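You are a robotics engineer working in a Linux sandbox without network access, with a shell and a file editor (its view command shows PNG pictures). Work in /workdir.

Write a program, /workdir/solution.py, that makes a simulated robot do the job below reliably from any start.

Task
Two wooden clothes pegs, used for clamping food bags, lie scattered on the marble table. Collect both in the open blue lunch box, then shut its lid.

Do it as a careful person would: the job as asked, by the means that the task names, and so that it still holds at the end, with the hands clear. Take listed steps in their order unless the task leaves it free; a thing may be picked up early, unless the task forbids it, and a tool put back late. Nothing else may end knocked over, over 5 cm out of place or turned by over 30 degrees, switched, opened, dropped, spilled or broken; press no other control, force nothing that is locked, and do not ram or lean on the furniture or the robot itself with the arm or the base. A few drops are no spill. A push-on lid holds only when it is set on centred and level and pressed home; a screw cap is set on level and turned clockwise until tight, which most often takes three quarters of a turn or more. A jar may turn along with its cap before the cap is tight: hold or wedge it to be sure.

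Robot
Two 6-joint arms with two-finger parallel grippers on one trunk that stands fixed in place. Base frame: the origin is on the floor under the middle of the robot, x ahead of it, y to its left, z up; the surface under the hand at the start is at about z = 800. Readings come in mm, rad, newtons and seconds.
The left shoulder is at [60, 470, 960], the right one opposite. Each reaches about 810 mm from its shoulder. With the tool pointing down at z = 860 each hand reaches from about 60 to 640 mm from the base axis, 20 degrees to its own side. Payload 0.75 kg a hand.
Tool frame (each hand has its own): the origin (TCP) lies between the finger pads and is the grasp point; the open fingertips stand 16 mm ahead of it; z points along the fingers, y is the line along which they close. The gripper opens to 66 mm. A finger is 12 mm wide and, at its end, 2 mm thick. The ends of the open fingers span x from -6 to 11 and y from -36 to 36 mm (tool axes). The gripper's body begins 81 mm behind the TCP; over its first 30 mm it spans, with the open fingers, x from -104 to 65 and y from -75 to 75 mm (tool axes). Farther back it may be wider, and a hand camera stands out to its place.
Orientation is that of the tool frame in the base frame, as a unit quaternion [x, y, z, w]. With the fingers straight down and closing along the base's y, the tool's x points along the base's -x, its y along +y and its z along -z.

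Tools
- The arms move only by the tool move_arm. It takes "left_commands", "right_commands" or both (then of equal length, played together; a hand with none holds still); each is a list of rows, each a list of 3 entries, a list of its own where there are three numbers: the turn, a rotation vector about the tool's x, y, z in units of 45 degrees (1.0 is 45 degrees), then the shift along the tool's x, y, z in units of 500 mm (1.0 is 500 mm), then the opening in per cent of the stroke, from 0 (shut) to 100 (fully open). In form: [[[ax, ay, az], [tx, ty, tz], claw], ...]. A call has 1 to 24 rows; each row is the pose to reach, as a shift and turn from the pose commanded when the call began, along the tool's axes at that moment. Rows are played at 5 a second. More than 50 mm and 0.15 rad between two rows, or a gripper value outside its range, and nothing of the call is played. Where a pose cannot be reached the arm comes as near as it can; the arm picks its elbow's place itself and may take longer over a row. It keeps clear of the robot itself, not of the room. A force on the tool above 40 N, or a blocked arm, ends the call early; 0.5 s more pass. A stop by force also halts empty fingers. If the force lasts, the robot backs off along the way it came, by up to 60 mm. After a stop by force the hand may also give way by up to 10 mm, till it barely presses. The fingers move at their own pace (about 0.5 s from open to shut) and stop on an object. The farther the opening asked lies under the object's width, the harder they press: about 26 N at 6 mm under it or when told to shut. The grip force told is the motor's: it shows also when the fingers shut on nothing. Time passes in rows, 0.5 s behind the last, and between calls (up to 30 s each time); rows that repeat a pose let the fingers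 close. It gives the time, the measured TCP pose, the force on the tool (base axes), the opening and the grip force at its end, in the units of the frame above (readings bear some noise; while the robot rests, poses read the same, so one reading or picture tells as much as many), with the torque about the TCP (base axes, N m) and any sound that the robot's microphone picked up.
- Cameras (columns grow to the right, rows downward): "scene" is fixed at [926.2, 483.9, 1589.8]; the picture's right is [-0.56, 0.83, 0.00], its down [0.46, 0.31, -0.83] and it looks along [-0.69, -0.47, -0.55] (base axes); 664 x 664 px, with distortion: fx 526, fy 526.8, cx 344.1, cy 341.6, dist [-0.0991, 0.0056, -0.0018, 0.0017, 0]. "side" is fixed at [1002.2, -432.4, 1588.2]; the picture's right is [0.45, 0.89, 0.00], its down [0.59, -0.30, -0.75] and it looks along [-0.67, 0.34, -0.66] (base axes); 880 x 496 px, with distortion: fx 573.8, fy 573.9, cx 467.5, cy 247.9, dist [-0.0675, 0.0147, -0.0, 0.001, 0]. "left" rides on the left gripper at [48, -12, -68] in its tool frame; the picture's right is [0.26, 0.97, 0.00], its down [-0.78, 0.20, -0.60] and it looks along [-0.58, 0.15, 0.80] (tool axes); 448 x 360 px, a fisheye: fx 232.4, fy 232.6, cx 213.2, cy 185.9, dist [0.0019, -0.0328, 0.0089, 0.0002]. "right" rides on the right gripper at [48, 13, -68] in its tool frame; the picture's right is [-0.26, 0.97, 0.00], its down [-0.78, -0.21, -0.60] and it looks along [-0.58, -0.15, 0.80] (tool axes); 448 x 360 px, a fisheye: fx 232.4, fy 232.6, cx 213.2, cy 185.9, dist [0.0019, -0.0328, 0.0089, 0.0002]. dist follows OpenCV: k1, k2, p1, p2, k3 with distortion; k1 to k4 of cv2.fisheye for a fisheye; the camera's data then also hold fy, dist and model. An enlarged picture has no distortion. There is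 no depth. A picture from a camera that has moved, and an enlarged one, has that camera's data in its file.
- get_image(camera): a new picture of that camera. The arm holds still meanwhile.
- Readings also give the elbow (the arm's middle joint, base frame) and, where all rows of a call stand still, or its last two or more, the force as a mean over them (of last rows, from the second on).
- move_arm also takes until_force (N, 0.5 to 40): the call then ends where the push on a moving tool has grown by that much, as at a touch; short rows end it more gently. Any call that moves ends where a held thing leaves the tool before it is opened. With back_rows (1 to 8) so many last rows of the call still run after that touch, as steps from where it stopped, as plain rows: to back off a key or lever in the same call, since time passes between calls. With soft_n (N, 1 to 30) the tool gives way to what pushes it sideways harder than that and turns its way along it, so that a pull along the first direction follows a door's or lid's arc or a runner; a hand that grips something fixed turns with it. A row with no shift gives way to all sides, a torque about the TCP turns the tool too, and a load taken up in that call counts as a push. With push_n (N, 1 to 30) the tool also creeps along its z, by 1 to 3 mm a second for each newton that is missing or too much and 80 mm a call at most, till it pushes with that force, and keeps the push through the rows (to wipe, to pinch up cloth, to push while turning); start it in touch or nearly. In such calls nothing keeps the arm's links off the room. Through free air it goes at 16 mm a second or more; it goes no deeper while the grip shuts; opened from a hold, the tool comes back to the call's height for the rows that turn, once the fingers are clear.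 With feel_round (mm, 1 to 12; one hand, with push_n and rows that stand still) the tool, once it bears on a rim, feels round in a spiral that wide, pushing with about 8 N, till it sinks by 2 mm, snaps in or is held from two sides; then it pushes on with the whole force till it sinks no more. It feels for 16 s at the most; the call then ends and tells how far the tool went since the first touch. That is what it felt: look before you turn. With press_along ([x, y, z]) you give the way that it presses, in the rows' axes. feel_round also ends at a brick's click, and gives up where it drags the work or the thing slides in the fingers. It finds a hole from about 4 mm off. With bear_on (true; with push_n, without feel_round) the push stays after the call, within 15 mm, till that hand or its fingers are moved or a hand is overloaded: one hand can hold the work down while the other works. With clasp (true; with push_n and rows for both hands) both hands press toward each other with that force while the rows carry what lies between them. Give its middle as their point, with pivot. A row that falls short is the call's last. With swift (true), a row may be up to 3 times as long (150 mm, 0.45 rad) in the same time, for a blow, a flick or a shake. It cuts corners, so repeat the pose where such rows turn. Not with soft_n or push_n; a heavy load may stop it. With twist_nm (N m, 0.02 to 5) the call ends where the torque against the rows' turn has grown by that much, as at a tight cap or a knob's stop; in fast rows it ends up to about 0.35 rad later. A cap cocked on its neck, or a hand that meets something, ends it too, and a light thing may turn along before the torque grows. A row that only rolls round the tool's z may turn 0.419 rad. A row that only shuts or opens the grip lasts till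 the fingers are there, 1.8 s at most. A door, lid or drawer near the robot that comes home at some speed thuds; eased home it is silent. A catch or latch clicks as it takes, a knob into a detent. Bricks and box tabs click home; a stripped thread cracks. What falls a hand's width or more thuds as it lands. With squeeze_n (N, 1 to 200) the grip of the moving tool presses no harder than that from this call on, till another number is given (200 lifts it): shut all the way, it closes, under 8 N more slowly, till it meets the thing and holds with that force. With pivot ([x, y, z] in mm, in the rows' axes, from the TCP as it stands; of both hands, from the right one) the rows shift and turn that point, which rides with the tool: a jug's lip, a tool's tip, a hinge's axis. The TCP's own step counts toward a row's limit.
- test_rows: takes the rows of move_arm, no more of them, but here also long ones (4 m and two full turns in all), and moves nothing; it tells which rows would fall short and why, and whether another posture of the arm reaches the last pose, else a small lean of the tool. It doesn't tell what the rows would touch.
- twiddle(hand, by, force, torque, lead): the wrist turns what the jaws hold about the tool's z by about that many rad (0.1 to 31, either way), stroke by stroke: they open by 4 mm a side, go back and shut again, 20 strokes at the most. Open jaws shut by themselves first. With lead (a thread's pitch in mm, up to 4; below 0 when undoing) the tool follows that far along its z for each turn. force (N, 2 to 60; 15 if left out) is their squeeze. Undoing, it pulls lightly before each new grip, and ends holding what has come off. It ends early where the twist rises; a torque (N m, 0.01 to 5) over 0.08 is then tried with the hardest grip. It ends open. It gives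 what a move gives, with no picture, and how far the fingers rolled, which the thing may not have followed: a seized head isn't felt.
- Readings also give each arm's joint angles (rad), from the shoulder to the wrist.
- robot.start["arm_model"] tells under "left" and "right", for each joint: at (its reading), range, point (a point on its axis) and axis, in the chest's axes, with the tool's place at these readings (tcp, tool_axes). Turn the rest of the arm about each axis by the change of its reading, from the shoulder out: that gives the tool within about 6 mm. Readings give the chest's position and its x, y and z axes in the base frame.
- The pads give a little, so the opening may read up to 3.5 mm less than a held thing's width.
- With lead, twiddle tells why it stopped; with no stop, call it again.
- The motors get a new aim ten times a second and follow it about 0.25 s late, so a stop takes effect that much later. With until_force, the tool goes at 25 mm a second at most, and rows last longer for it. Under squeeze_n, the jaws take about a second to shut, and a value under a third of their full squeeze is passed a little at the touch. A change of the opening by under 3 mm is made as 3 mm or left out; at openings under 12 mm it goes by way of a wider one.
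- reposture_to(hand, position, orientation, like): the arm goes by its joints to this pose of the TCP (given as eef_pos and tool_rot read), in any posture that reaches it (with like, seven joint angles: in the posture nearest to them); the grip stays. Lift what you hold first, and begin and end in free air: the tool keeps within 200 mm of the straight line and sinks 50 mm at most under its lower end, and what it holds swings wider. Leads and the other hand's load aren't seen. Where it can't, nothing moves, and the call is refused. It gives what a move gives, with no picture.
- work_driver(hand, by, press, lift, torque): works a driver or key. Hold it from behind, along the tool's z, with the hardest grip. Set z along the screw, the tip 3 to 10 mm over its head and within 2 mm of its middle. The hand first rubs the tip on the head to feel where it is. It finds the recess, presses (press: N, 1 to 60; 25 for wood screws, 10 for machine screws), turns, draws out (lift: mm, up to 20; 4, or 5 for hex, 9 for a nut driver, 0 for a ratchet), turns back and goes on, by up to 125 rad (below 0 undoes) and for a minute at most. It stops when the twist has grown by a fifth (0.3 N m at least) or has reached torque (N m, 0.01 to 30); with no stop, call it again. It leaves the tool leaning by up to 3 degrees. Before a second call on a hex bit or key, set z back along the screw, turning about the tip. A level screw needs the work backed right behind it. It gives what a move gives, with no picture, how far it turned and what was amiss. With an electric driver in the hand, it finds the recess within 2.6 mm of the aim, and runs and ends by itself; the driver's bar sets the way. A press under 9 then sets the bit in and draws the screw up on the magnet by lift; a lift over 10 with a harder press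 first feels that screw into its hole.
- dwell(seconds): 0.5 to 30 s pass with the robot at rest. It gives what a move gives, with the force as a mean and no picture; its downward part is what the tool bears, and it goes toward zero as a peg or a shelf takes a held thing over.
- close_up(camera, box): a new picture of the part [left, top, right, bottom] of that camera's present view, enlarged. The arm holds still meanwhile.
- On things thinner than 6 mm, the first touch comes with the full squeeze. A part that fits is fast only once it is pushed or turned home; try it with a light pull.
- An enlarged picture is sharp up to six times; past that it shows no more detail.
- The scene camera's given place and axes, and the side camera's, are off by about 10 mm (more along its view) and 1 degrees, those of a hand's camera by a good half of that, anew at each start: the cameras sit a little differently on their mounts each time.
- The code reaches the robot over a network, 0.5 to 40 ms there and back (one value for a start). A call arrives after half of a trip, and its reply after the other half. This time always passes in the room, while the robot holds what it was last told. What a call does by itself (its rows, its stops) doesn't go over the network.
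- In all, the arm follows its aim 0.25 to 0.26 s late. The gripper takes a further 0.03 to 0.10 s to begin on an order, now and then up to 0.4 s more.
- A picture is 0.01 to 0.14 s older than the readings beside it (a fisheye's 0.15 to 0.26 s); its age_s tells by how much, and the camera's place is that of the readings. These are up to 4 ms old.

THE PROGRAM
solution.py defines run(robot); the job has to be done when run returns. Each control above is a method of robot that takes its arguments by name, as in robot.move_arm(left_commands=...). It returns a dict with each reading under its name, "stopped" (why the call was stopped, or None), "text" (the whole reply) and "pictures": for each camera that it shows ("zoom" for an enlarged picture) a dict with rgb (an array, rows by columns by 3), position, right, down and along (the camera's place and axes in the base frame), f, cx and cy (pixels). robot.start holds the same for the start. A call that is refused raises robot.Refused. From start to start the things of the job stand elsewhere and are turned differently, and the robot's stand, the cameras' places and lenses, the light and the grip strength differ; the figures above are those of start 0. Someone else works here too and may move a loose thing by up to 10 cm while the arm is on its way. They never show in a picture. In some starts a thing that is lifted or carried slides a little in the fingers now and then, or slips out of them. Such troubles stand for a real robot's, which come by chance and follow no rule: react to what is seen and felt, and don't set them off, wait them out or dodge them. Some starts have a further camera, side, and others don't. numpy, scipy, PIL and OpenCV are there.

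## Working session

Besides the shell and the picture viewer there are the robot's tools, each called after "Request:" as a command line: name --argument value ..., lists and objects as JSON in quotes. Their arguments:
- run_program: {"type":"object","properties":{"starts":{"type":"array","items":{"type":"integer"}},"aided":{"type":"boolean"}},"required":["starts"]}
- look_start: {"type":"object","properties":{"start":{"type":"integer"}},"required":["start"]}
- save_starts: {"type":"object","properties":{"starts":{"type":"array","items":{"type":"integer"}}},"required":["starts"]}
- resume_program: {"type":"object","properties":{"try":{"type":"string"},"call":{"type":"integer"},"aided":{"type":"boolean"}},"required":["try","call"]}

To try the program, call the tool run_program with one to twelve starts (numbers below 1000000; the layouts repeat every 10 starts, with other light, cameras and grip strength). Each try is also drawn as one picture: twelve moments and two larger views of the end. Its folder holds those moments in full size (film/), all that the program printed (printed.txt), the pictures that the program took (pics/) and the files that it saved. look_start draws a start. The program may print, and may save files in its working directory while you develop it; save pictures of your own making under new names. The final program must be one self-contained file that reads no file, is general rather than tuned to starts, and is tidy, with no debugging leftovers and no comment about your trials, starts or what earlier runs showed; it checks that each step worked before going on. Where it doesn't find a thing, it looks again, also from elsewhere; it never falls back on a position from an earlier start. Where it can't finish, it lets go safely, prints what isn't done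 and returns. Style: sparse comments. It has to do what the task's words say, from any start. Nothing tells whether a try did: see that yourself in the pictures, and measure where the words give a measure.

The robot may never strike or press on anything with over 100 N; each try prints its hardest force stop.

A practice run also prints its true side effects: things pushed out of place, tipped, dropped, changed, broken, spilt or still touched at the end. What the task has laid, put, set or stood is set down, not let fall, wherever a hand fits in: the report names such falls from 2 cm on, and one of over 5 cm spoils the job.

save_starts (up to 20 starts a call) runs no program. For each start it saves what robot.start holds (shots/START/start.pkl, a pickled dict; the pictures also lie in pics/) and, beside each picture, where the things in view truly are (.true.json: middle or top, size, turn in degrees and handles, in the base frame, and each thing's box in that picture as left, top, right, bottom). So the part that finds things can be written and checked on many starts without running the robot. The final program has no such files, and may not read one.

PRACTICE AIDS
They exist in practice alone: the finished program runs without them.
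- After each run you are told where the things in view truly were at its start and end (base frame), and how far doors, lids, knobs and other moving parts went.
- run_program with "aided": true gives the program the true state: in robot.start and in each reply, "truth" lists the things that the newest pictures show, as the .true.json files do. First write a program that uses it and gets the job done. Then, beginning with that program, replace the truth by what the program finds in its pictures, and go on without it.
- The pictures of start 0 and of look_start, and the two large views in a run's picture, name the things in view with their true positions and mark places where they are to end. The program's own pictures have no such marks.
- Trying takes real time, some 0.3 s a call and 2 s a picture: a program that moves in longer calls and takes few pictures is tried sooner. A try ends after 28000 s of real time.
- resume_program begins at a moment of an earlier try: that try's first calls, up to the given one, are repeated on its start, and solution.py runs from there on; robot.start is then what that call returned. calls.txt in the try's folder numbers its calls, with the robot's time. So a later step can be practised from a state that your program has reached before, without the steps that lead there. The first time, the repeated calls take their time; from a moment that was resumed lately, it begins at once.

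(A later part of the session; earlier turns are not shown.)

Request:
run_program --starts '[20010,31121,42232,53343,64454,75565,86676,97787,108898,119909]'

```text
start 20010: the program ran to its end; ended at 131 s after 104 calls; force stops 0; side effects: none; picture: runs/027_start20010/film.png
truly, at the start (base frame, mm): clothes peg middle [404.0, -16.0, 805.0], turned 146.0 degrees; lunch box middle [334.0, -299.0, 821.0], turned 158.0 degrees; clothes peg middle [435.0, -495.0, 805.0], turned 129.0 degrees; lunch box lid middle [292.0, -402.0, 910.0], turned to 105.0 degrees (shut 0.0, open 105.0); dial middle [570.0, 420.0, 848.0], turned to 0.0 degrees (shut 0.0, open 355.0); kitchen timer middle [570.0, 420.0, 817.0], turned -102.0 degrees; banana middle [550.0, 580.0, 819.0], turned -78.0 degrees; lolly stick middle [564.0, -435.0, 821.0], turned -87.0 degrees; lolly stick middle [584.0, -435.0, 821.0], turned -92.0 degrees; lolly stick middle [605.0, -435.0, 821.0], turned -88.0 degrees; saucer middle [595.0, -435.0, 810.0], turned -90.0 degrees; lolly stick middle [626.0, -435.0, 821.0], turned -94.0 degrees; milk jug middle [700.0, 610.0, 850.0], turned 110.0 degrees; ramekin middle [730.0, 450.0, 823.0], turned -90.0 degrees; teaspoon middle [580.0, -570.0, 807.0], turned 5.0 degrees
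truly, at the end (base frame, mm): clothes peg middle [356.0, -309.0, 809.0], turned -24.0 degrees; lunch box middle [337.0, -300.0, 821.0], turned 158.0 degrees; lunch box lid middle [338.0, -297.0, 867.0], turned to -0.0 degrees (shut 0.0, open 105.0); banana middle [550.0, 580.0, 819.0], turned -78.0 degrees; dial middle [570.0, 420.0, 848.0], turned to 0.0 degrees (shut 0.0, open 355.0); lolly stick middle [564.0, -435.0, 821.0], turned -87.0 degrees; kitchen timer middle [570.0, 420.0, 817.0], turned -102.0 degrees; lolly stick middle [584.0, -435.0, 821.0], turned -92.0 degrees; teaspoon middle [580.0, -570.0, 807.0], turned 5.0 degrees; lolly stick middle [605.0, -435.0, 821.0], turned -88.0 degrees; saucer middle [595.0, -435.0, 810.0], turned -90.0 degrees
truly, parts that move: lunch box lid turns from 0 (shut) to 105 (open) degrees: 105 at the start, -0 to 105 on the way, -0 at the end; dial turns from 0 (shut) to 355 (open) degrees: 0 at the start, 0 to 0 on the way, 0 at the end
Both pegs are in the lunch box and its lid is shut.

start 31121: the program ran to its end; ended at 160 s after 124 calls; force stops 0; side effects: none; picture: runs/027_start31121/film.png
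truly, at the start (base frame, mm): clothes peg middle [456.0, 343.0, 805.0], turned -41.0 degrees; lunch box middle [437.0, -56.0, 821.0], turned -7.0 degrees; clothes peg middle [465.0, -248.0, 805.0], turned 73.0 degrees; lunch box lid middle [451.0, 55.0, 910.0], turned to 105.0 degrees (shut 0.0, open 105.0)
truly, at the end (base frame, mm): clothes peg middle [408.0, -74.0, 809.0], turned -7.0 degrees; lunch box middle [437.0, -59.0, 821.0], turned -7.0 degrees; lunch box lid middle [436.0, -62.0, 867.0], turned to -0.0 degrees (shut 0.0, open 105.0)
truly, parts that move: lunch box lid turns from 0 (shut) to 105 (open) degrees: 105 at the start, -0 to 105 on the way, -0 at the end; dial turns from 0 (shut) to 355 (open) degrees: 0 at the start, 0 to 0 on the way, 0 at the end; cutlery drawer slides from 0 (shut) to 340 (open) mm: 0 at the start, 0 to 0 on the way, 0 at the end; linen drawer slides from 0 (shut) to 340 (open) mm: 0 at the start, 0 to 0 on the way, 0 at the end
Both pegs are in the lunch box and its lid is shut.

start 42232: the program ran to its end; ended at 149 s after 115 calls; force stops 0; side effects: none; picture: runs/027_start42232/film.png
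truly, at the start (base frame, mm): clothes peg middle [445.0, 291.0, 805.0], turned -137.0 degrees; lunch box middle [411.0, -50.0, 821.0], turned -111.0 degrees; clothes peg middle [484.0, -251.0, 805.0], turned -37.0 degrees; lunch box lid middle [516.0, -90.0, 910.0], turned to 105.0 degrees (shut 0.0, open 105.0); lolly stick middle [614.0, -335.0, 821.0], turned -87.0 degrees
truly, at the end (base frame, mm): clothes peg middle [435.0, -11.0, 809.0], turned 96.0 degrees; lunch box middle [409.0, -49.0, 821.0], turned -111.0 degrees; clothes peg middle [402.0, -67.0, 809.0], turned 69.0 degrees; lunch box lid middle [406.0, -48.0, 867.0], turned to -0.0 degrees (shut 0.0, open 105.0); dial middle [620.0, 520.0, 848.0], turned to 0.0 degrees (shut 0.0, open 355.0); kitchen timer middle [620.0, 520.0, 817.0], turned -102.0 degrees; banana middle [600.0, 680.0, 819.0], turned -78.0 degrees
truly, parts that move: lunch box lid turns from 0 (shut) to 105 (open) degrees: 105 at the start, -0 to 105 on the way, -0 at the end; dial turns from 0 (shut) to 355 (open) degrees: 0 at the start, 0 to 0 on the way, 0 at the end
Both pegs are in the lunch box and its lid is shut.

start 53343: the program ran to its end; ended at 170 s after 124 calls; force stops 0; side effects: none; picture: runs/027_start53343/film.png
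truly, at the start (base frame, mm): clothes peg middle [386.0, 278.0, 805.0], turned 167.0 degrees; lunch box middle [346.0, 3.0, 821.0], turned 158.0 degrees; clothes peg middle [472.0, -180.0, 805.0], turned 158.0 degrees; lunch box lid middle [304.0, -101.0, 910.0], turned to 105.0 degrees (shut 0.0, open 105.0)
truly, at the end (base frame, mm): lunch box middle [341.0, 4.0, 821.0], turned 159.0 degrees; lunch box lid middle [342.0, 7.0, 867.0], turned to -0.0 degrees (shut 0.0, open 105.0); dial middle [570.0, 470.0, 848.0], turned to 0.0 degrees (shut 0.0, open 355.0); banana middle [550.0, 630.0, 819.0], turned -78.0 degrees; kitchen timer middle [570.0, 470.0, 817.0], turned -102.0 degrees; lolly stick middle [564.0, -385.0, 821.0], turned -87.0 degrees; teaspoon middle [580.0, -520.0, 807.0], turned 5.0 degrees; lolly stick middle [584.0, -385.0, 821.0], turned -92.0 degrees; lolly stick middle [605.0, -385.0, 821.0], turned -88.0 degrees; saucer middle [595.0, -385.0, 810.0], turned -90.0 degrees
truly, parts that move: lunch box lid turns from 0 (shut) to 105 (open) degrees: 105 at the start, -0 to 105 on the way, -0 at the end; dial turns from 0 (shut) to 355 (open) degrees: 0 at the start, 0 to 0 on the way, 0 at the end
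Both pegs are in the lunch box and its lid is shut.

start 64454: the program ran to its end; ended at 167 s after 121 calls; force stops 0; side effects: none; picture: runs/027_start64454/film.png
truly, at the start (base frame, mm): clothes peg middle [279.0, 256.0, 805.0], turned 171.0 degrees; lunch box middle [367.0, 106.0, 821.0], turned -146.0 degrees; clothes peg middle [456.0, -158.0, 805.0], turned 114.0 degrees; lunch box lid middle [430.0, 14.0, 910.0], turned to 105.0 degrees (shut 0.0, open 105.0); dial middle [570.0, 520.0, 848.0], turned to 0.0 degrees (shut 0.0, open 355.0); kitchen timer middle [570.0, 520.0, 817.0], turned -102.0 degrees; spoon middle [669.0, 246.0, 857.0], turned -50.0 degrees; bowl middle [702.0, 207.0, 837.0], turned -90.0 degrees
truly, at the end (base frame, mm): lunch box middle [365.0, 108.0, 821.0], turned -145.0 degrees; lunch box lid middle [364.0, 111.0, 867.0], turned to -0.0 degrees (shut 0.0, open 105.0); dial middle [570.0, 520.0, 848.0], turned to 0.0 degrees (shut 0.0, open 355.0); kitchen timer middle [570.0, 520.0, 817.0], turned -102.0 degrees; banana middle [550.0, 680.0, 819.0], turned -78.0 degrees; teaspoon middle [580.0, -470.0, 807.0], turned 5.0 degrees
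truly, parts that move: lunch box lid turns from 0 (shut) to 105 (open) degrees: 105 at the start, -0 to 105 on the way, -0 at the end; dial turns from 0 (shut) to 355 (open) degrees: 0 at the start, 0 to 0 on the way, 0 at the end
Both pegs are in the lunch box and its lid is shut.

start 75565: the program ran to its end; ended at 155 s after 126 calls; force stops 0; side effects: none; picture: runs/027_start75565/film.png
truly, at the start (base frame, mm): clothes peg middle [561.0, 273.0, 805.0], turned -91.0 degrees; lunch box middle [432.0, 150.0, 821.0], turned 93.0 degrees; clothes peg middle [460.0, -39.0, 805.0], turned -7.0 degrees; lunch box lid middle [320.0, 144.0, 910.0], turned to 105.0 degrees (shut 0.0, open 105.0)
truly, at the end (base frame, mm): lunch box middle [436.0, 149.0, 821.0], turned 94.0 degrees; lunch box lid middle [439.0, 149.0, 867.0], turned to -0.0 degrees (shut 0.0, open 105.0); dial middle [620.0, 470.0, 848.0], turned to 0.0 degrees (shut 0.0, open 355.0); banana middle [600.0, 630.0, 819.0], turned -78.0 degrees; kitchen timer middle [620.0, 470.0, 817.0], turned -102.0 degrees
truly, parts that move: lunch box lid turns from 0 (shut) to 105 (open) degrees: 105 at the start, -0 to 105 on the way, -0 at the end; dial turns from 0 (shut) to 355 (open) degrees: 0 at the start, 0 to 0 on the way, 0 at the end; kitchen scale tare button slides from 0 (shut) to 2 (open) mm: -0 at the start, -0 to -0 on the way, -0 at the end; cutlery drawer slides from 0 (shut) to 340 (open) mm: 0 at the start, 0 to 0 on the way, 0 at the end
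Both pegs are in the lunch box and its lid is shut.

start 86676: the program ran to its end; ended at 171 s after 137 calls; force stops 0; side effects: none; picture: runs/027_start86676/film.png
truly, at the start (base frame, mm): clothes peg middle [468.0, 72.0, 805.0], turned -23.0 degrees; lunch box middle [367.0, -124.0, 821.0], turned -50.0 degrees; clothes peg middle [289.0, -427.0, 805.0], turned 162.0 degrees; lunch box lid middle [452.0, -51.0, 910.0], turned to 105.0 degrees (shut 0.0, open 105.0); dial middle [570.0, 520.0, 848.0], turned to 0.0 degrees (shut 0.0, open 355.0); lolly stick middle [564.0, -335.0, 821.0], turned -87.0 degrees; lolly stick middle [584.0, -335.0, 821.0], turned -92.0 degrees; kitchen timer middle [570.0, 520.0, 817.0], turned -102.0 degrees; lolly stick middle [605.0, -335.0, 821.0], turned -88.0 degrees; saucer middle [595.0, -335.0, 810.0], turned -90.0 degrees; lolly stick middle [626.0, -335.0, 821.0], turned -94.0 degrees; teaspoon middle [580.0, -470.0, 807.0], turned 5.0 degrees; banana middle [550.0, 680.0, 819.0], turned -78.0 degrees; silicone spatula middle [620.0, -570.0, 806.0], turned -8.0 degrees; ramekin middle [730.0, 550.0, 823.0], turned -90.0 degrees
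truly, at the end (base frame, mm): clothes peg middle [329.0, -123.0, 809.0], turned -96.0 degrees; lunch box middle [357.0, -122.0, 821.0], turned -52.0 degrees; lunch box lid middle [355.0, -124.0, 867.0], turned to -0.0 degrees (shut 0.0, open 105.0); dial middle [570.0, 520.0, 848.0], turned to 0.0 degrees (shut 0.0, open 355.0); teaspoon middle [580.0, -470.0, 807.0], turned 5.0 degrees; lolly stick middle [564.0, -335.0, 821.0], turned -87.0 degrees; lolly stick middle [584.0, -335.0, 821.0], turned -92.0 degrees
truly, parts that move: lunch box lid turns from 0 (shut) to 105 (open) degrees: 105 at the start, -0 to 105 on the way, -0 at the end; dial turns from 0 (shut) to 355 (open) degrees: 0 at the start, 0 to 0 on the way, 0 at the end
Both pegs are in the lunch box and its lid is shut.

start 97787: the program ran to its end; ended at 149 s after 118 calls; force stops 0; side effects: none; picture: runs/027_start97787/film.png
truly, at the start (base frame, mm): clothes peg middle [537.0, 56.0, 805.0], turned 132.0 degrees; lunch box middle [439.0, -128.0, 821.0], turned 109.0 degrees; clothes peg middle [358.0, -337.0, 805.0], turned -176.0 degrees; lunch box lid middle [334.0, -165.0, 910.0], turned to 105.0 degrees (shut 0.0, open 105.0)
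truly, at the end (base frame, mm): clothes peg middle [425.0, -103.0, 809.0], turned -169.0 degrees; lunch box middle [441.0, -122.0, 821.0], turned 110.0 degrees; lunch box lid middle [443.0, -121.0, 867.0], turned to -0.0 degrees (shut 0.0, open 105.0); banana middle [600.0, 580.0, 819.0], turned -78.0 degrees; lolly stick middle [614.0, -435.0, 821.0], turned -87.0 degrees; dial middle [620.0, 420.0, 848.0], turned to 0.0 degrees (shut 0.0, open 355.0); lolly stick middle [634.0, -435.0, 821.0], turned -92.0 degrees; kitchen timer middle [620.0, 420.0, 817.0], turned -102.0 degrees; teaspoon middle [630.0, -570.0, 807.0], turned 5.0 degrees
truly, parts that move: lunch box lid turns from 0 (shut) to 105 (open) degrees: 105 at the start, -0 to 105 on the way, -0 at the end; dial turns from 0 (shut) to 355 (open) degrees: 0 at the start, 0 to 0 on the way, 0 at the end; linen drawer slides from 0 (shut) to 340 (open) mm: 0 at the start, 0 to 0 on the way, 0 at the end
Both pegs are in the lunch box and its lid is shut.

start 108898: the program ran to its end; ended at 181 s after 138 calls; force stops 0; side effects: none; picture: runs/027_start108898/film.png
truly, at the start (base frame, mm): clothes peg middle [432.0, 292.0, 805.0], turned -101.0 degrees; lunch box middle [421.0, 19.0, 821.0], turned 39.0 degrees; clothes peg middle [468.0, -217.0, 805.0], turned -51.0 degrees; lunch box lid middle [351.0, 106.0, 910.0], turned to 105.0 degrees (shut 0.0, open 105.0)
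truly, at the end (base frame, mm): lunch box middle [426.0, 19.0, 821.0], turned 39.0 degrees; lunch box lid middle [427.0, 17.0, 867.0], turned to -0.0 degrees (shut 0.0, open 105.0); dial middle [620.0, 520.0, 848.0], turned to 0.0 degrees (shut 0.0, open 355.0); kitchen timer middle [620.0, 520.0, 817.0], turned -102.0 degrees; banana middle [600.0, 680.0, 819.0], turned -78.0 degrees
truly, parts that move: lunch box lid turns from 0 (shut) to 105 (open) degrees: 105 at the start, -0 to 105 on the way, -0 at the end; dial turns from 0 (shut) to 355 (open) degrees: 0 at the start, 0 to 0 on the way, 0 at the end
Both pegs are in the lunch box and its lid is shut.

start 119909: the program ran to its end; ended at 147 s after 116 calls; force stops 0; side effects: none; picture: runs/027_start119909/film.png
truly, at the start (base frame, mm): clothes peg middle [380.0, 153.0, 805.0], turned -83.0 degrees; lunch box middle [465.0, -11.0, 821.0], turned -88.0 degrees; clothes peg middle [419.0, -174.0, 805.0], turned -11.0 degrees; lunch box lid middle [577.0, -8.0, 910.0], turned to 105.0 degrees (shut 0.0, open 105.0)
truly, at the end (base frame, mm): clothes peg middle [465.0, 39.0, 809.0], turned -58.0 degrees; lunch box middle [465.0, -8.0, 821.0], turned -89.0 degrees; clothes peg middle [464.0, -18.0, 809.0], turned 89.0 degrees; lunch box lid middle [462.0, -8.0, 867.0], turned to -0.0 degrees (shut 0.0, open 105.0); dial middle [620.0, 570.0, 848.0], turned to 0.0 degrees (shut 0.0, open 355.0); kitchen timer middle [620.0, 570.0, 817.0], turned -102.0 degrees
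truly, parts that move: lunch box lid turns from 0 (shut) to 105 (open) degrees: 105 at the start, -0 to 105 on the way, -0 at the end; dial turns from 0 (shut) to 355 (open) degrees: 0 at the start, 0 to 0 on the way, 0 at the end; linen drawer slides from 0 (shut) to 340 (open) mm: 0 at the start, 0 to 0 on the way, 0 at the end
Both pegs are in the lunch box and its lid is shut.
```

```bash
cd /workdir && cmp solution.py /tmp/final_v3.py && echo same && cat proof.py | head -60 && OMP_NUM_THREADS=1 python proof.py 027; ls
```

```text
same
from dev import *
import os
ims=[];lab=[]
for r in sorted(glob.glob(f'runs/{sys.argv[1]}_*'),key=lambda r:int(r.split('start')[1])):
    hand=[f for f in sorted(glob.glob(r+'/pics/*.png')) if f.endswith(('left.png','right.png'))]
    k=int(sys.argv[2]) if len(sys.argv)>2 else -3
    a=cv2.imread(hand[k])[20:300,60:400]; e=cv2.imread(sorted(glob.glob(r+'/film/*'))[-1])
    e=cv2.resize(e,(280,280),interpolation=cv2.INTER_AREA)
    ims.append(np.hstack([a,e])); lab.append(r.split('start')[1]+' '+os.path.basename(hand[k])[:5])
sheet(ims,3,470,'/tmp/proof.png',lab)
__pycache__
base0.py
brief.py
build.sh
debug.py
dev.py
edit.py
exp.py
fitshape.py
grid.py
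handerr.py
inj1.py
inj2.py
inj3.py
inj4.py
mont.py
pics
proof.py
runs
shots
show.sh
solution.py
src
start0
summ.py
t_box.py
t_count.py
t_feat.py
t_feat2.py
t_hand.py
t_inbox.py
t_mc.py
t_mc2.py
t_mc3.py
t_mc4.py
t_over.py
t_peg.py
t_peg2.py
t_plan.py
t_roll.py
t_route.py
t_stroke.py
t_top.py
t_v.py
t_warm.py
tile.py
truth.pkl
v
```

View /tmp/proof.png

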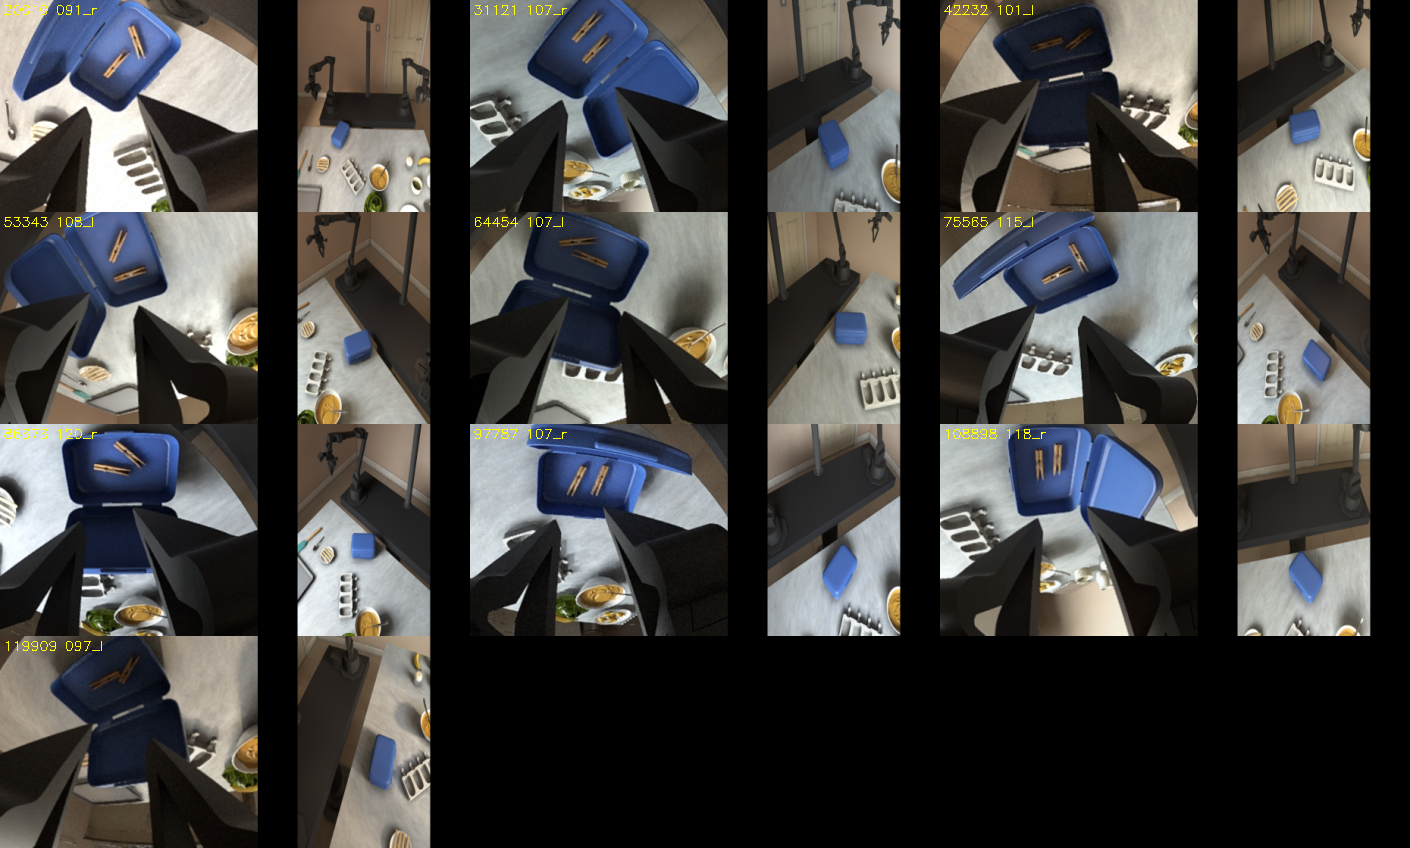

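```bash
cd /workdir && for r in runs/027_*; do echo "== $r"; cat $r/printed.txt | head -20; wc -l $r/calls.txt; done
```

```text
== runs/027_start108898
Both pegs are in the lunch box and its lid is shut.
138 runs/027_start108898/calls.txt
== runs/027_start119909
Both pegs are in the lunch box and its lid is shut.
116 runs/027_start119909/calls.txt
== runs/027_start20010
Both pegs are in the lunch box and its lid is shut.
104 runs/027_start20010/calls.txt
== runs/027_start31121
Both pegs are in the lunch box and its lid is shut.
124 runs/027_start31121/calls.txt
== runs/027_start42232
Both pegs are in the lunch box and its lid is shut.
115 runs/027_start42232/calls.txt
== runs/027_start53343
Both pegs are in the lunch box and its lid is shut.
124 runs/027_start53343/calls.txt
== runs/027_start64454
Both pegs are in the lunch box and its lid is shut.
121 runs/027_start64454/calls.txt
== runs/027_start75565
Both pegs are in the lunch box and its lid is shut.
126 runs/027_start75565/calls.txt
== runs/027_start86676
Both pegs are in the lunch box and its lid is shut.
137 runs/027_start86676/calls.txt
== runs/027_start97787
Both pegs are in the lunch box and its lid is shut.
118 runs/027_start97787/calls.txt
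```

```bash
cd /workdir && for s in 86676 108898 75565; do echo "== $s"; cut -c1-110 runs/027_start$s/calls.txt | awk '{printf "%s | ", $0; if (NR%2==0) print ""}' | cut -c1-200 | head -75; ls runs/027_start$s/pics/*.png | xargs -n1 basename | tr '\n' ' '; echo; done; cat mont.py; cat dev.py | head -40
```

```text
== 86676
1 6.6 s move_arm | 2 8.7 s move_arm | 
3 9.8 s dwell | 4 9.8 s get_image | 
5 9.8 s get_image | 6 9.9 s get_image | 
7 11.7 s dwell | 8 11.7 s get_image | 
9 11.8 s get_image | 10 11.8 s get_image | 
11 14.6 s move_arm | 12 17.4 s move_arm | 
13 18.5 s dwell | 14 18.5 s get_image | 
15 18.5 s get_image | 16 18.6 s get_image | 
17 20.1 s move_arm | 18 21.4 s move_arm | 
19 22.5 s dwell | 20 22.5 s get_image | 
21 23.9 s move_arm | 22 23.9 s get_image | 
23 24.0 s get_image | 24 25.3 s dwell | 
25 25.3 s get_image | 26 25.4 s get_image | 
27 25.4 s get_image | 28 28.7 s move_arm | 
29 30.9 s move_arm | 30 33.5 s move_arm | 
31 34.5 s dwell | 32 34.5 s get_image | 
33 34.6 s get_image | 34 34.6 s get_image | 
35 36.7 s move_arm | 36 39.0 s move_arm | 
37 40.5 s move_arm | 38 41.5 s dwell | 
39 41.5 s get_image | 40 41.6 s get_image | 
41 41.6 s get_image | 42 43.4 s move_arm | 
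43 44.8 s move_arm | 44 45.8 s dwell | 
45 45.8 s get_image | 46 47.0 s move_arm | 
47 48.9 s move_arm | 48 50.5 s move_arm | 
49 52.0 s move_arm | 50 54.1 s move_arm | 
51 56.4 s move_arm | 52 59.3 s move_arm | 
53 61.0 s move_arm | 54 62.1 s dwell | 
55 62.1 s get_image | 56 62.1 s get_image | 
57 62.2 s get_image | 58 64.1 s move_arm | 
59 65.0 s move_arm | 60 66.4 s move_arm | 
61 67.7 s move_arm | 62 71.2 s move_arm | 
63 72.7 s move_arm | 64 75.1 s move_arm | 
65 76.3 s move_arm | 66 78.1 s move_arm | 
67 79.1 s dwell | 68 79.1 s get_image | 
69 79.2 s get_image | 70 79.2 s get_image | 
71 80.8 s dwell | 72 80.8 s get_image | 
73 80.8 s get_image | 74 80.9 s get_image | 
75 84.8 s move_arm | 76 87.3 s move_arm | 
77 89.3 s move_arm | 78 90.3 s dwell | 
79 90.4 s get_image | 80 90.4 s get_image | 
81 90.5 s get_image | 82 92.2 s move_arm | 
83 93.6 s move_arm | 84 94.6 s dwell | 
85 94.6 s get_image | 86 95.9 s move_arm | 
87 97.9 s move_arm | 88 98.8 s move_arm | 
89 100.4 s move_arm | 90 102.3 s move_arm | 
91 106.9 s move_arm | 92 107.9 s dwell | 
93 107.9 s get_image | 94 108.0 s get_image | 
95 108.0 s get_image | 96 109.6 s move_arm | 
97 110.9 s move_arm | 98 112.2 s move_arm | 
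99 114.8 s move_arm | 100 116.4 s move_arm | 
101 118.5 s move_arm | 102 121.5 s move_arm | 
103 122.5 s dwell | 104 122.5 s get_image | 
105 122.5 s get_image | 106 122.6 s get_image | 
107 128.2 s move_arm | 108 129.8 s move_arm | 
109 132.0 s move_arm | 110 134.5 s move_arm | 
111 135.5 s dwell | 112 135.6 s get_image | 
113 135.6 s get_image | 114 135.7 s get_image | 
115 137.7 s move_arm | 116 139.3 s move_arm | 
117 140.2 s move_arm | 118 141.2 s move_arm | 
119 145.3 s move_arm | 120 146.6 s move_arm | 
121 146.7 s get_image | 122 146.7 s get_image | 
123 150.9 s move_arm | 124 153.1 s move_arm | 
125 154.6 s move_arm | 126 157.8 s move_arm | 
127 158.8 s dwell | 128 158.9 s get_image | 
129 158.9 s get_image | 130 158.9 s get_image | 
131 161.6 s move_arm | 132 163.0 s move_arm | 
133 165.1 s move_arm | 134 167.0 s move_arm | 
135 167.0 s get_image | 136 167.1 s get_image | 
137 171.2 s move_arm | 
000_left.png 000_right.png 000_scene.png 000_side.png 005_right.png 006_scene.png 007_side.png 009_right.png 010_scene.png 011_side.png 016_right.png 017_scene.png 018_side.png 022_right.png 025_scene.png 026_side.png 028_right.png 029_scene.png 030_side.png 036_left.png 037_scene.png 038_side.png 044_left.png 045_scene.png 046_side.png 050_left.png 063_left.png 064_scene.png 065_side.png 078_left.png 079_scene.png 080_side.png 082_left.png 083_scene.png 084_side.png 090_right.png 091_scene.png 092_side.png 096_right.png 107_right.png 108_scene.png 109_side.png 120_right.png 121_scene.png 122_side.png 129_left.png 130_scene.png 131_side.png 139_scene.png 140_side.png 147_right.png 148_scene.png 149_side.png 154_scene.png 155_side.png 
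== 108898
1 8.1 s move_arm | 2 10.1 s move_arm | 
3 12.5 s move_arm | 4 13.5 s dwell | 
5 13.5 s get_image | 6 13.6 s get_image | 
7 13.6 s get_image | 8 15.1 s dwell | 
9 15.2 s get_image | 10 15.2 s get_image | 
11 15.2 s get_image | 12 18.2 s move_arm | 
13 21.7 s move_arm | 14 23.6 s move_arm | 
15 24.6 s dwell | 16 24.7 s get_image | 
17 24.7 s get_image | 18 24.8 s get_image | 
19 26.6 s move_arm | 20 27.7 s move_arm | 
21 28.7 s dwell | 22 28.8 s get_image | 
23 30.0 s move_arm | 24 30.0 s get_image | 
25 30.1 s get_image | 26 35.1 s move_arm | 
27 37.5 s move_arm | 28 38.5 s dwell | 
29 38.6 s get_image | 30 38.6 s get_image | 
31 38.7 s get_image | 32 40.8 s move_arm | 
33 42.1 s move_arm | 34 43.2 s dwell | 
35 43.2 s get_image | 36 44.4 s move_arm | 
37 46.6 s move_arm | 38 47.7 s move_arm | 
39 49.3 s move_arm | 40 51.2 s move_arm | 
41 53.7 s move_arm | 42 56.4 s move_arm | 
43 58.4 s move_arm | 44 59.4 s dwell | 
45 59.4 s get_image | 46 59.5 s get_image | 
47 59.5 s get_image | 48 61.1 s move_arm | 
49 62.5 s move_arm | 50 63.6 s move_arm | 
51 65.4 s move_arm | 52 67.0 s move_arm | 
53 68.9 s move_arm | 54 71.1 s move_arm | 
55 74.6 s move_arm | 56 75.7 s dwell | 
57 75.7 s get_image | 58 75.8 s get_image | 
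59 75.8 s get_image | 60 77.3 s dwell | 
61 77.3 s get_image | 62 77.4 s get_image | 
63 77.4 s get_image | 64 82.0 s move_arm | 
65 84.1 s move_arm | 66 86.5 s move_arm | 
67 87.5 s dwell | 68 87.5 s get_image | 
69 87.6 s get_image | 70 87.6 s get_image | 
71 89.7 s move_arm | 72 92.7 s move_arm | 
73 93.7 s dwell | 74 93.7 s get_image | 
75 93.8 s get_image | 76 93.8 s get_image | 
77 95.6 s move_arm | 78 96.9 s move_arm | 
79 97.9 s dwell | 80 98.0 s get_image | 
81 99.2 s move_arm | 82 101.3 s move_arm | 
83 102.4 s move_arm | 84 104.0 s move_arm | 
85 105.9 s move_arm | 86 107.9 s move_arm | 
87 110.6 s move_arm | 88 111.7 s dwell | 
89 111.7 s get_image | 90 111.7 s get_image | 
91 111.8 s get_image | 92 113.8 s move_arm | 
93 114.7 s move_arm | 94 115.9 s move_arm | 
95 117.2 s move_arm | 96 120.2 s move_arm | 
97 121.7 s move_arm | 98 123.8 s move_arm | 
99 125.9 s move_arm | 100 127.0 s dwell | 
101 127.0 s get_image | 102 127.0 s get_image | 
103 127.1 s get_image | 104 131.9 s move_arm | 
105 133.8 s move_arm | 106 135.4 s move_arm | 
107 138.6 s move_arm | 108 139.6 s dwell | 
109 139.6 s get_image | 110 139.7 s get_image | 
111 139.7 s get_image | 112 141.7 s move_arm | 
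113 143.1 s move_arm | 114 147.2 s move_arm | 
115 148.5 s move_arm | 116 148.6 s get_image | 
117 148.6 s get_image | 118 152.6 s move_arm | 
119 154.6 s move_arm | 120 156.1 s move_arm | 
121 158.3 s move_arm | 122 161.1 s move_arm | 
123 162.1 s dwell | 124 162.1 s get_image | 
125 162.2 s get_image | 126 162.2 s get_image | 
127 165.2 s move_arm | 128 166.5 s move_arm | 
129 168.8 s move_arm | 130 169.9 s move_arm | 
131 171.1 s move_arm | 132 172.2 s move_arm | 
133 173.3 s move_arm | 134 175.7 s move_arm | 
135 175.7 s get_image | 136 175.8 s get_image | 
137 179.3 s move_arm | 138 181.4 s move_arm | 
000_left.png 000_right.png 000_scene.png 000_side.png 007_left.png 008_scene.png 009_side.png 011_left.png 012_scene.png 013_side.png 019_left.png 020_scene.png 021_side.png 025_left.png 028_scene.png 029_side.png 034_left.png 035_scene.png 036_side.png 040_left.png 053_left.png 054_scene.png 055_side.png 067_left.png 068_scene.png 069_side.png 071_left.png 072_scene.png 073_side.png 079_right.png 080_scene.png 081_side.png 086_right.png 087_scene.png 088_side.png 092_right.png 104_right.png 105_scene.png 106_side.png 118_right.png 119_scene.png 120_side.png 127_left.png 128_scene.png 129_side.png 135_scene.png 136_side.png 144_right.png 145_scene.png 146_side.png 156_scene.png 157_side.png 
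== 75565
1 8.3 s move_arm | 2 10.7 s move_arm | 
3 11.7 s dwell | 4 11.7 s get_image | 
5 11.8 s get_image | 6 11.8 s get_image | 
7 13.4 s dwell | 8 13.4 s get_image | 
9 13.5 s get_image | 10 13.5 s get_image | 
11 16.6 s move_arm | 12 18.6 s move_arm | 
13 20.2 s move_arm | 14 21.2 s dwell | 
15 21.2 s get_image | 16 21.3 s get_image | 
17 21.3 s get_image | 18 23.0 s move_arm | 
19 24.4 s move_arm | 20 25.4 s dwell | 
21 25.4 s get_image | 22 26.6 s move_arm | 
23 28.9 s move_arm | 24 30.6 s move_arm | 
25 32.1 s move_arm | 26 34.2 s move_arm | 
27 37.0 s move_arm | 28 38.5 s move_arm | 
29 39.6 s dwell | 30 39.6 s get_image | 
31 39.6 s get_image | 32 39.7 s get_image | 
33 41.2 s move_arm | 34 42.3 s move_arm | 
35 43.6 s move_arm | 36 46.9 s move_arm | 
37 48.4 s move_arm | 38 50.5 s move_arm | 
39 52.2 s move_arm | 40 54.0 s move_arm | 
41 55.0 s dwell | 42 55.0 s get_image | 
43 55.1 s get_image | 44 55.1 s get_image | 
45 56.6 s dwell | 46 56.7 s get_image | 
47 56.7 s get_image | 48 56.8 s get_image | 
49 59.5 s move_arm | 50 64.1 s move_arm | 
51 65.1 s dwell | 52 65.1 s get_image | 
53 65.2 s get_image | 54 65.2 s get_image | 
55 67.2 s move_arm | 56 68.5 s move_arm | 
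57 69.5 s dwell | 58 69.6 s get_image | 
59 71.0 s move_arm | 60 71.0 s get_image | 
61 71.1 s get_image | 62 76.0 s move_arm | 
63 77.1 s dwell | 64 77.1 s get_image | 
65 77.2 s get_image | 66 77.2 s get_image | 
67 78.8 s dwell | 68 78.8 s get_image | 
69 78.9 s get_image | 70 78.9 s get_image | 
71 84.7 s move_arm | 72 85.8 s dwell | 
73 85.8 s get_image | 74 85.8 s get_image | 
75 85.9 s get_image | 76 87.7 s move_arm | 
77 89.0 s move_arm | 78 90.1 s dwell | 
79 90.1 s get_image | 80 91.3 s move_arm | 
81 93.6 s move_arm | 82 95.1 s move_arm | 
83 96.7 s move_arm | 84 98.8 s move_arm | 
85 100.7 s move_arm | 86 103.3 s move_arm | 
87 104.3 s dwell | 88 104.3 s get_image | 
89 104.4 s get_image | 90 104.5 s get_image | 
91 105.8 s move_arm | 92 107.0 s move_arm | 
93 108.5 s move_arm | 94 111.1 s move_arm | 
95 112.6 s move_arm | 96 114.6 s move_arm | 
97 117.0 s move_arm | 98 118.1 s dwell | 
99 118.1 s get_image | 100 118.2 s get_image | 
101 118.2 s get_image | 102 122.4 s move_arm | 
103 124.1 s move_arm | 104 126.2 s move_arm | 
105 127.3 s dwell | 106 127.3 s get_image | 
107 127.3 s get_image | 108 127.4 s get_image | 
109 129.3 s move_arm | 110 130.8 s move_arm | 
111 134.7 s move_arm | 112 136.1 s move_arm | 
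113 136.1 s get_image | 114 136.2 s get_image | 
115 140.0 s move_arm | 116 141.0 s dwell | 
117 141.0 s get_image | 118 141.1 s get_image | 
119 141.1 s get_image | 120 144.5 s move_arm | 
121 145.9 s move_arm | 122 148.4 s move_arm | 
123 150.4 s move_arm | 124 150.4 s get_image | 
125 150.5 s get_image | 126 154.8 s move_arm | 
000_left.png 000_right.png 000_scene.png 000_side.png 005_left.png 006_scene.png 007_side.png 009_left.png 010_scene.png 011_side.png 017_left.png 018_scene.png 019_side.png 023_left.png 035_left.png 036_scene.png 037_side.png 049_left.png 050_scene.png 051_side.png 053_left.png 054_scene.png 055_side.png 060_left.png 061_scene.png 062_side.png 066_left.png 069_scene.png 070_side.png 074_left.png 075_scene.png 076_side.png 078_left.png 079_scene.png 080_side.png 084_left.png 085_scene.png 086_side.png 090_left.png 102_left.png 103_scene.png 104_side.png 115_left.png 116_scene.png 117_side.png 123_left.png 124_scene.png 125_side.png 131_scene.png 132_side.png 135_left.png 136_scene.png 137_side.png 143_scene.png 144_side.png 
import pickle, sys, cv2, numpy as np
cam=sys.argv[1]; out=sys.argv[2]; cols=int(sys.argv[3]); W=int(sys.argv[4])
ims=[]
for i in map(int, sys.argv[5:]):
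    s=pickle.load(open(f'shots/{i}/start.pkl','rb'))
    if cam not in s['pictures']: continue
    im=s['pictures'][cam]['rgb'][:,:,::-1].copy()
    im=cv2.resize(im,(W,int(W*im.shape[0]/im.shape[1])))
    cv2.putText(im,str(i),(5,25),0,0.9,(0,255,255),2)
    ims.append(im)
H=max(i.shape[0] for i in ims)
ims=[cv2.copyMakeBorder(i,0,H-i.shape[0],0,0,0) for i in ims]
while len(ims)%cols: ims.append(ims[0]*0)
cv2.imwrite(out,np.vstack([np.hstack(ims[i:i+cols]) for i in range(0,len(ims),cols)]))
import pickle, glob, time, sys
src=''.join(open(f).read() for f in sorted(glob.glob('/workdir/src/*.py')))
exec(compile(src,'sol','exec'))
TR=pickle.load(open('/workdir/truth.pkl','rb'))
def finger_hulls(p,R,w): return tuple(np.split(p+finger_points(w,np.arange(0,90,5))@R.T,2))
def start_views(i):
    s=pickle.load(open(f'/workdir/shots/{i}/start.pkl','rb'))
    return s,{c:View(c,p,np.array(s[c+'_eef_pos']) if c in('left','right') else p['position'],robot_parts=finger_hulls(np.array(s[c+'_eef_pos']),Rotation.from_quat(s[c+'_tool_rot']).as_matrix(),66) if c in('left','right') else ()) for c,p in s['pictures'].items()}
def true_box(T):
    b=[t for t in T if t['name']=='lunch box'][0]; l=[t for t in T if t['name']=='lunch box lid']
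    return Box(b['centre'][0],b['centre'][1],np.radians(b['yaw']),np.radians(l[0]['now']) if l else LID_OPEN)
PRI={c:(np.zeros(6),np.array([7,7,7,.012,.012,.012]) if c in('scene','side') else np.array([7,7,7,.05,.05,.04])) for c in('scene','side','left','right')}
def draw(o,box):
    im=o.view.rgb[:,:,::-1].copy(); im=cv2.resize(im,None,fx=2,fy=2,interpolation=cv2.INTER_CUBIC)
    for p,f in zip(o.points,o.firm): cv2.circle(im,tuple((p*2+.5).round().astype(int)),1,(0,0,255) if f else (0,255,255),-1)
    for V in (box.at(BODY_SHAPE),box.on_lid(LID_SHAPE)):
        for p in o.view.project(V): cv2.circle(im,tuple((p*2+.5).round().astype(int)),1,(0,255,0),-1)
    if len(o.points):
        lo=np.maximum(o.points.min(0)*2-40,0).astype(int); n=int((np.ptp(o.points,axis=0)*2+80).max()); im=im[lo[1]:lo[1]+n,lo[0]:lo[0]+n]
        im=cv2.copyMakeBorder(im,0,n-im.shape[0],0,n-im.shape[1],0)
    return im
def load_views(run):
    return [(n,View(**d),Box(*b),t) for n,d,b,t in pickle.load(open(f'/workdir/runs/{run}/views.pkl','rb'))]
def sheet(ims,cols,W,out,labels=None):
    ims=[cv2.resize(np.ascontiguousarray(i),(W,int(W*i.shape[0]/i.shape[1])),interpolation=cv2.INTER_AREA) for i in ims]
    for k,i in enumerate(ims):
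        if labels: cv2.putText(i,str(labels[k]),(3,14),0,0.45,(0,255,255),1)
    H=max(i.shape[0] for i in ims); ims=[cv2.copyMakeBorder(i,0,H-i.shape[0],0,0,0) for i in ims]
    while len(ims)%cols: ims.append(ims[0]*0)
    cv2.imwrite(out,np.vstack([np.hstack(ims[i:i+cols]) for i in range(0,len(ims),cols)]))
```

```bash
cd /workdir && for r in runs/027_*; do echo "$r: $(ls $r/pics/*.png | grep -E '(left|right).png' | wc -l) hand pics; $(ls $r)" | tr '\n' ' '; echo; done; wc -l solution.py; grep -n "^def \|^class \|    def " solution.py | head -150
```

```text
runs/027_start108898: 18 hand pics; calls.txt film film.png pics printed.txt solution.py 
runs/027_start119909: 16 hand pics; calls.txt film film.png pics printed.txt solution.py 
runs/027_start20010: 15 hand pics; calls.txt film film.png pics printed.txt solution.py 
runs/027_start31121: 16 hand pics; calls.txt film film.png pics printed.txt solution.py 
runs/027_start42232: 16 hand pics; calls.txt film film.png pics printed.txt solution.py 
runs/027_start53343: 16 hand pics; calls.txt film film.png pics printed.txt solution.py 
runs/027_start64454: 16 hand pics; calls.txt film film.png pics printed.txt solution.py 
runs/027_start75565: 19 hand pics; calls.txt film film.png pics printed.txt solution.py 
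runs/027_start86676: 19 hand pics; calls.txt film film.png pics printed.txt solution.py 
runs/027_start97787: 16 hand pics; calls.txt film film.png pics printed.txt solution.py 
1457 solution.py
23:class Stuck(Exception):
29:def rot(v):
33:def rotvec(R):
37:def unit(v):
41:def heading(a):
45:def wrap(a, period=2 * np.pi):
49:def grid(*axes):
53:def extruded(a, b):
57:def rounded_rect(x, y, half, r):
62:def ring(a, b, r, z, shift=0.0):
75:class Box:
84:    def centre(self):
88:    def axes(self):
93:    def lid_axes(self):
97:    def at(self, local):
100:    def on_lid(self, local):
103:    def local(self, points):
106:    def lid_local(self, points):
109:    def body_gap(self, points):
113:    def lid_gap(self, points):
118:    def distance(self, points):
123:    def covers(self, points):
126:    def outward(self, point):
130:    def shift_from(self, other):
141:class View:
149:    def __post_init__(self):
158:    def pose(self, error=None):
163:    def fisheye_gain(self, t):
167:    def project(self, points):
185:    def inside(self, pixels, margin=0):
189:    def rays(self, pixels):
201:    def robot_mask(self):
211:    def on_plane(self, pixels, z):
217:def sample(image, pixels):
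222:def disc(radius):
227:def grown(mask, radius):
231:def table_tint(view):
244:def balanced(view, blur=0.7):
255:def finger_points(width, depths):
263:def block(xs, ys, zs):
274:def hand_points(width):
280:class Outline:
283:    def __init__(self, view):
297:    def box_patches(self, blue):
305:    def border(self, image):
328:def silhouette_angle(box, eye, rays):
341:def outline_misfit(box, outline, error):
349:def overlap(box, outlines):
363:def fit_box(box, outlines, priors, lid_spread=0.02, softness=(12, 4, 1.2), steps=25):
371:    def misfit(z, k, soft):
376:    def residuals(z, soft):
379:    def jacobian(z, soft):
398:def search_box(outlines, priors, lids=(LID_OPEN,), lid_spread=0.02):
418:def judged(box, outlines, errors):
427:class Peg:
435:    def matches(self, other, reach):
439:def top_view(view, image, window, cell, z):
447:def bell(value, middle, spread):
451:def ramp(value, none, full):
455:def find_pegs(view, window=((170.0, 800.0), (-760.0, 760.0)), cell=1.5):
483:def judge_patch(view, corner, cell, patch, image, warmth, excess, unseen):
510:def wood_in_box(view, box, cell=2.0):
532:def tool_axes(yaw, tilt=0.0, toward=0.0):
538:def between(R0, R1, shares):
542:class Slipped(Exception):
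546:class Arm:
552:    def __init__(self, robot, side, sounds):
563:    def read(self, reply):
570:    def to_read(self, position, R):
573:    def to_true(self, position, R):
577:    def position(self):
581:    def R(self):
585:    def give(self):
589:    def posture(self, position, R):
604:    def links(self, q):
610:    def pose_at(self, q):
614:    def within_reach(self, position, R):
621:    def parts(self, own_camera):
635:    def gap(self, box, position, R, width, floor=TABLE - 1e3, held=None):
644:    def play(self, positions, axes, **options):
666:    def follow(self, positions, axes, speed, **options):
679:    def move_to(self, position, R, speed=120.0):
683:    def shift(self, step, speed, **options):
686:    def close_in(self, position, R):
692:    def settle(self, position, R, tolerance=3.0):
697:    def touch_down(self, plan):
705:    def bear_down(self, depth):
708:    def wait(self):
711:    def grip(self, width):
716:    def route(self, box, position, R, width, low):
721:        def lifted(p, axes, z):
751:    def travel(self, box, position, R, low=False):
760:    def rest_pose(self):
764:    def bearing(self, point):
767:    def distance(self, point):
778:class Plan:
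787:    def above(self, height):
790:    def following(self, before, now):
796:def shortfall(value, wanted):
800:def leanings(tilts, count):
805:def cheapest(arm, box, positions, axes, costs, width, held=None, least_gap=6.0, rise=RISE, batch=500):
835:def plan_look(arm, box, target, distance, spots):
850:def plan_grasp(arm, box, peg, failed, tight):
872:def plan_nudge(arm, box, origin, way):
885:def peg_in_hand(position, R, peg):
891:def plan_setting(arm, box, held, spots, spot_costs, room, floor):
908:def plan_in_box(arm, box, held, taken):
913:    def room(points):
923:def plan_hand_over(arm, box, held, origin, taken):
930:    def room(points):
938:def plan_press(arm, box, reach_out):
951:class Stroke:
964:def standoff(box, axes, u, out):
972:def plan_stroke(arm, box):
979:def search_stroke(arm, box, leans, places):
985:    def pose(k, lid, off=0.0, scoop=0.0):
1025:def best_of(plans):
1036:class Scene:
1039:    def __init__(self, robot, arms):
1046:    def view(self, camera, picture=None):
1057:    def look(self, arm=None, calibrate=False):
1067:    def locate_box(self, views):
1092:    def loose_pegs(self, views):
1102:    def sight(self, view, peg):
1117:    def blind_spots(self):
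1131:class Job:
1132:    def __init__(self, robot):
1146:    def box(self):
1149:    def park(self, arm):
1154:    def make_way(self, arm):
1160:    def take_turn(self, arm):
1165:    def go_shut(self, plan, position):
1174:    def nearest_first(self, point):
1179:    def look_from(self, arms, target, distance, spots, calibrate=False):
1190:    def look_into_box(self, arms):
1194:    def look_over(self, place):
1198:    def find_box(self):
1207:    def candidates(self, views):
1214:    def missed(self, peg):
1217:    def find_peg(self):
1236:    def count_in_box(self):
1247:    def choose_grasp(self, peg):
1260:    def adjusted(self, plan, before, now, reach):
1268:    def pick(self, peg):
1301:    def grasp(self, plan, peg):
1319:    def nudge_box(self, peg):
1337:    def set_down(self, plan, slack):
1349:    def deliver(self, arm):
1368:    def collect(self):
1386:    def approach(self, planner, entry):
```

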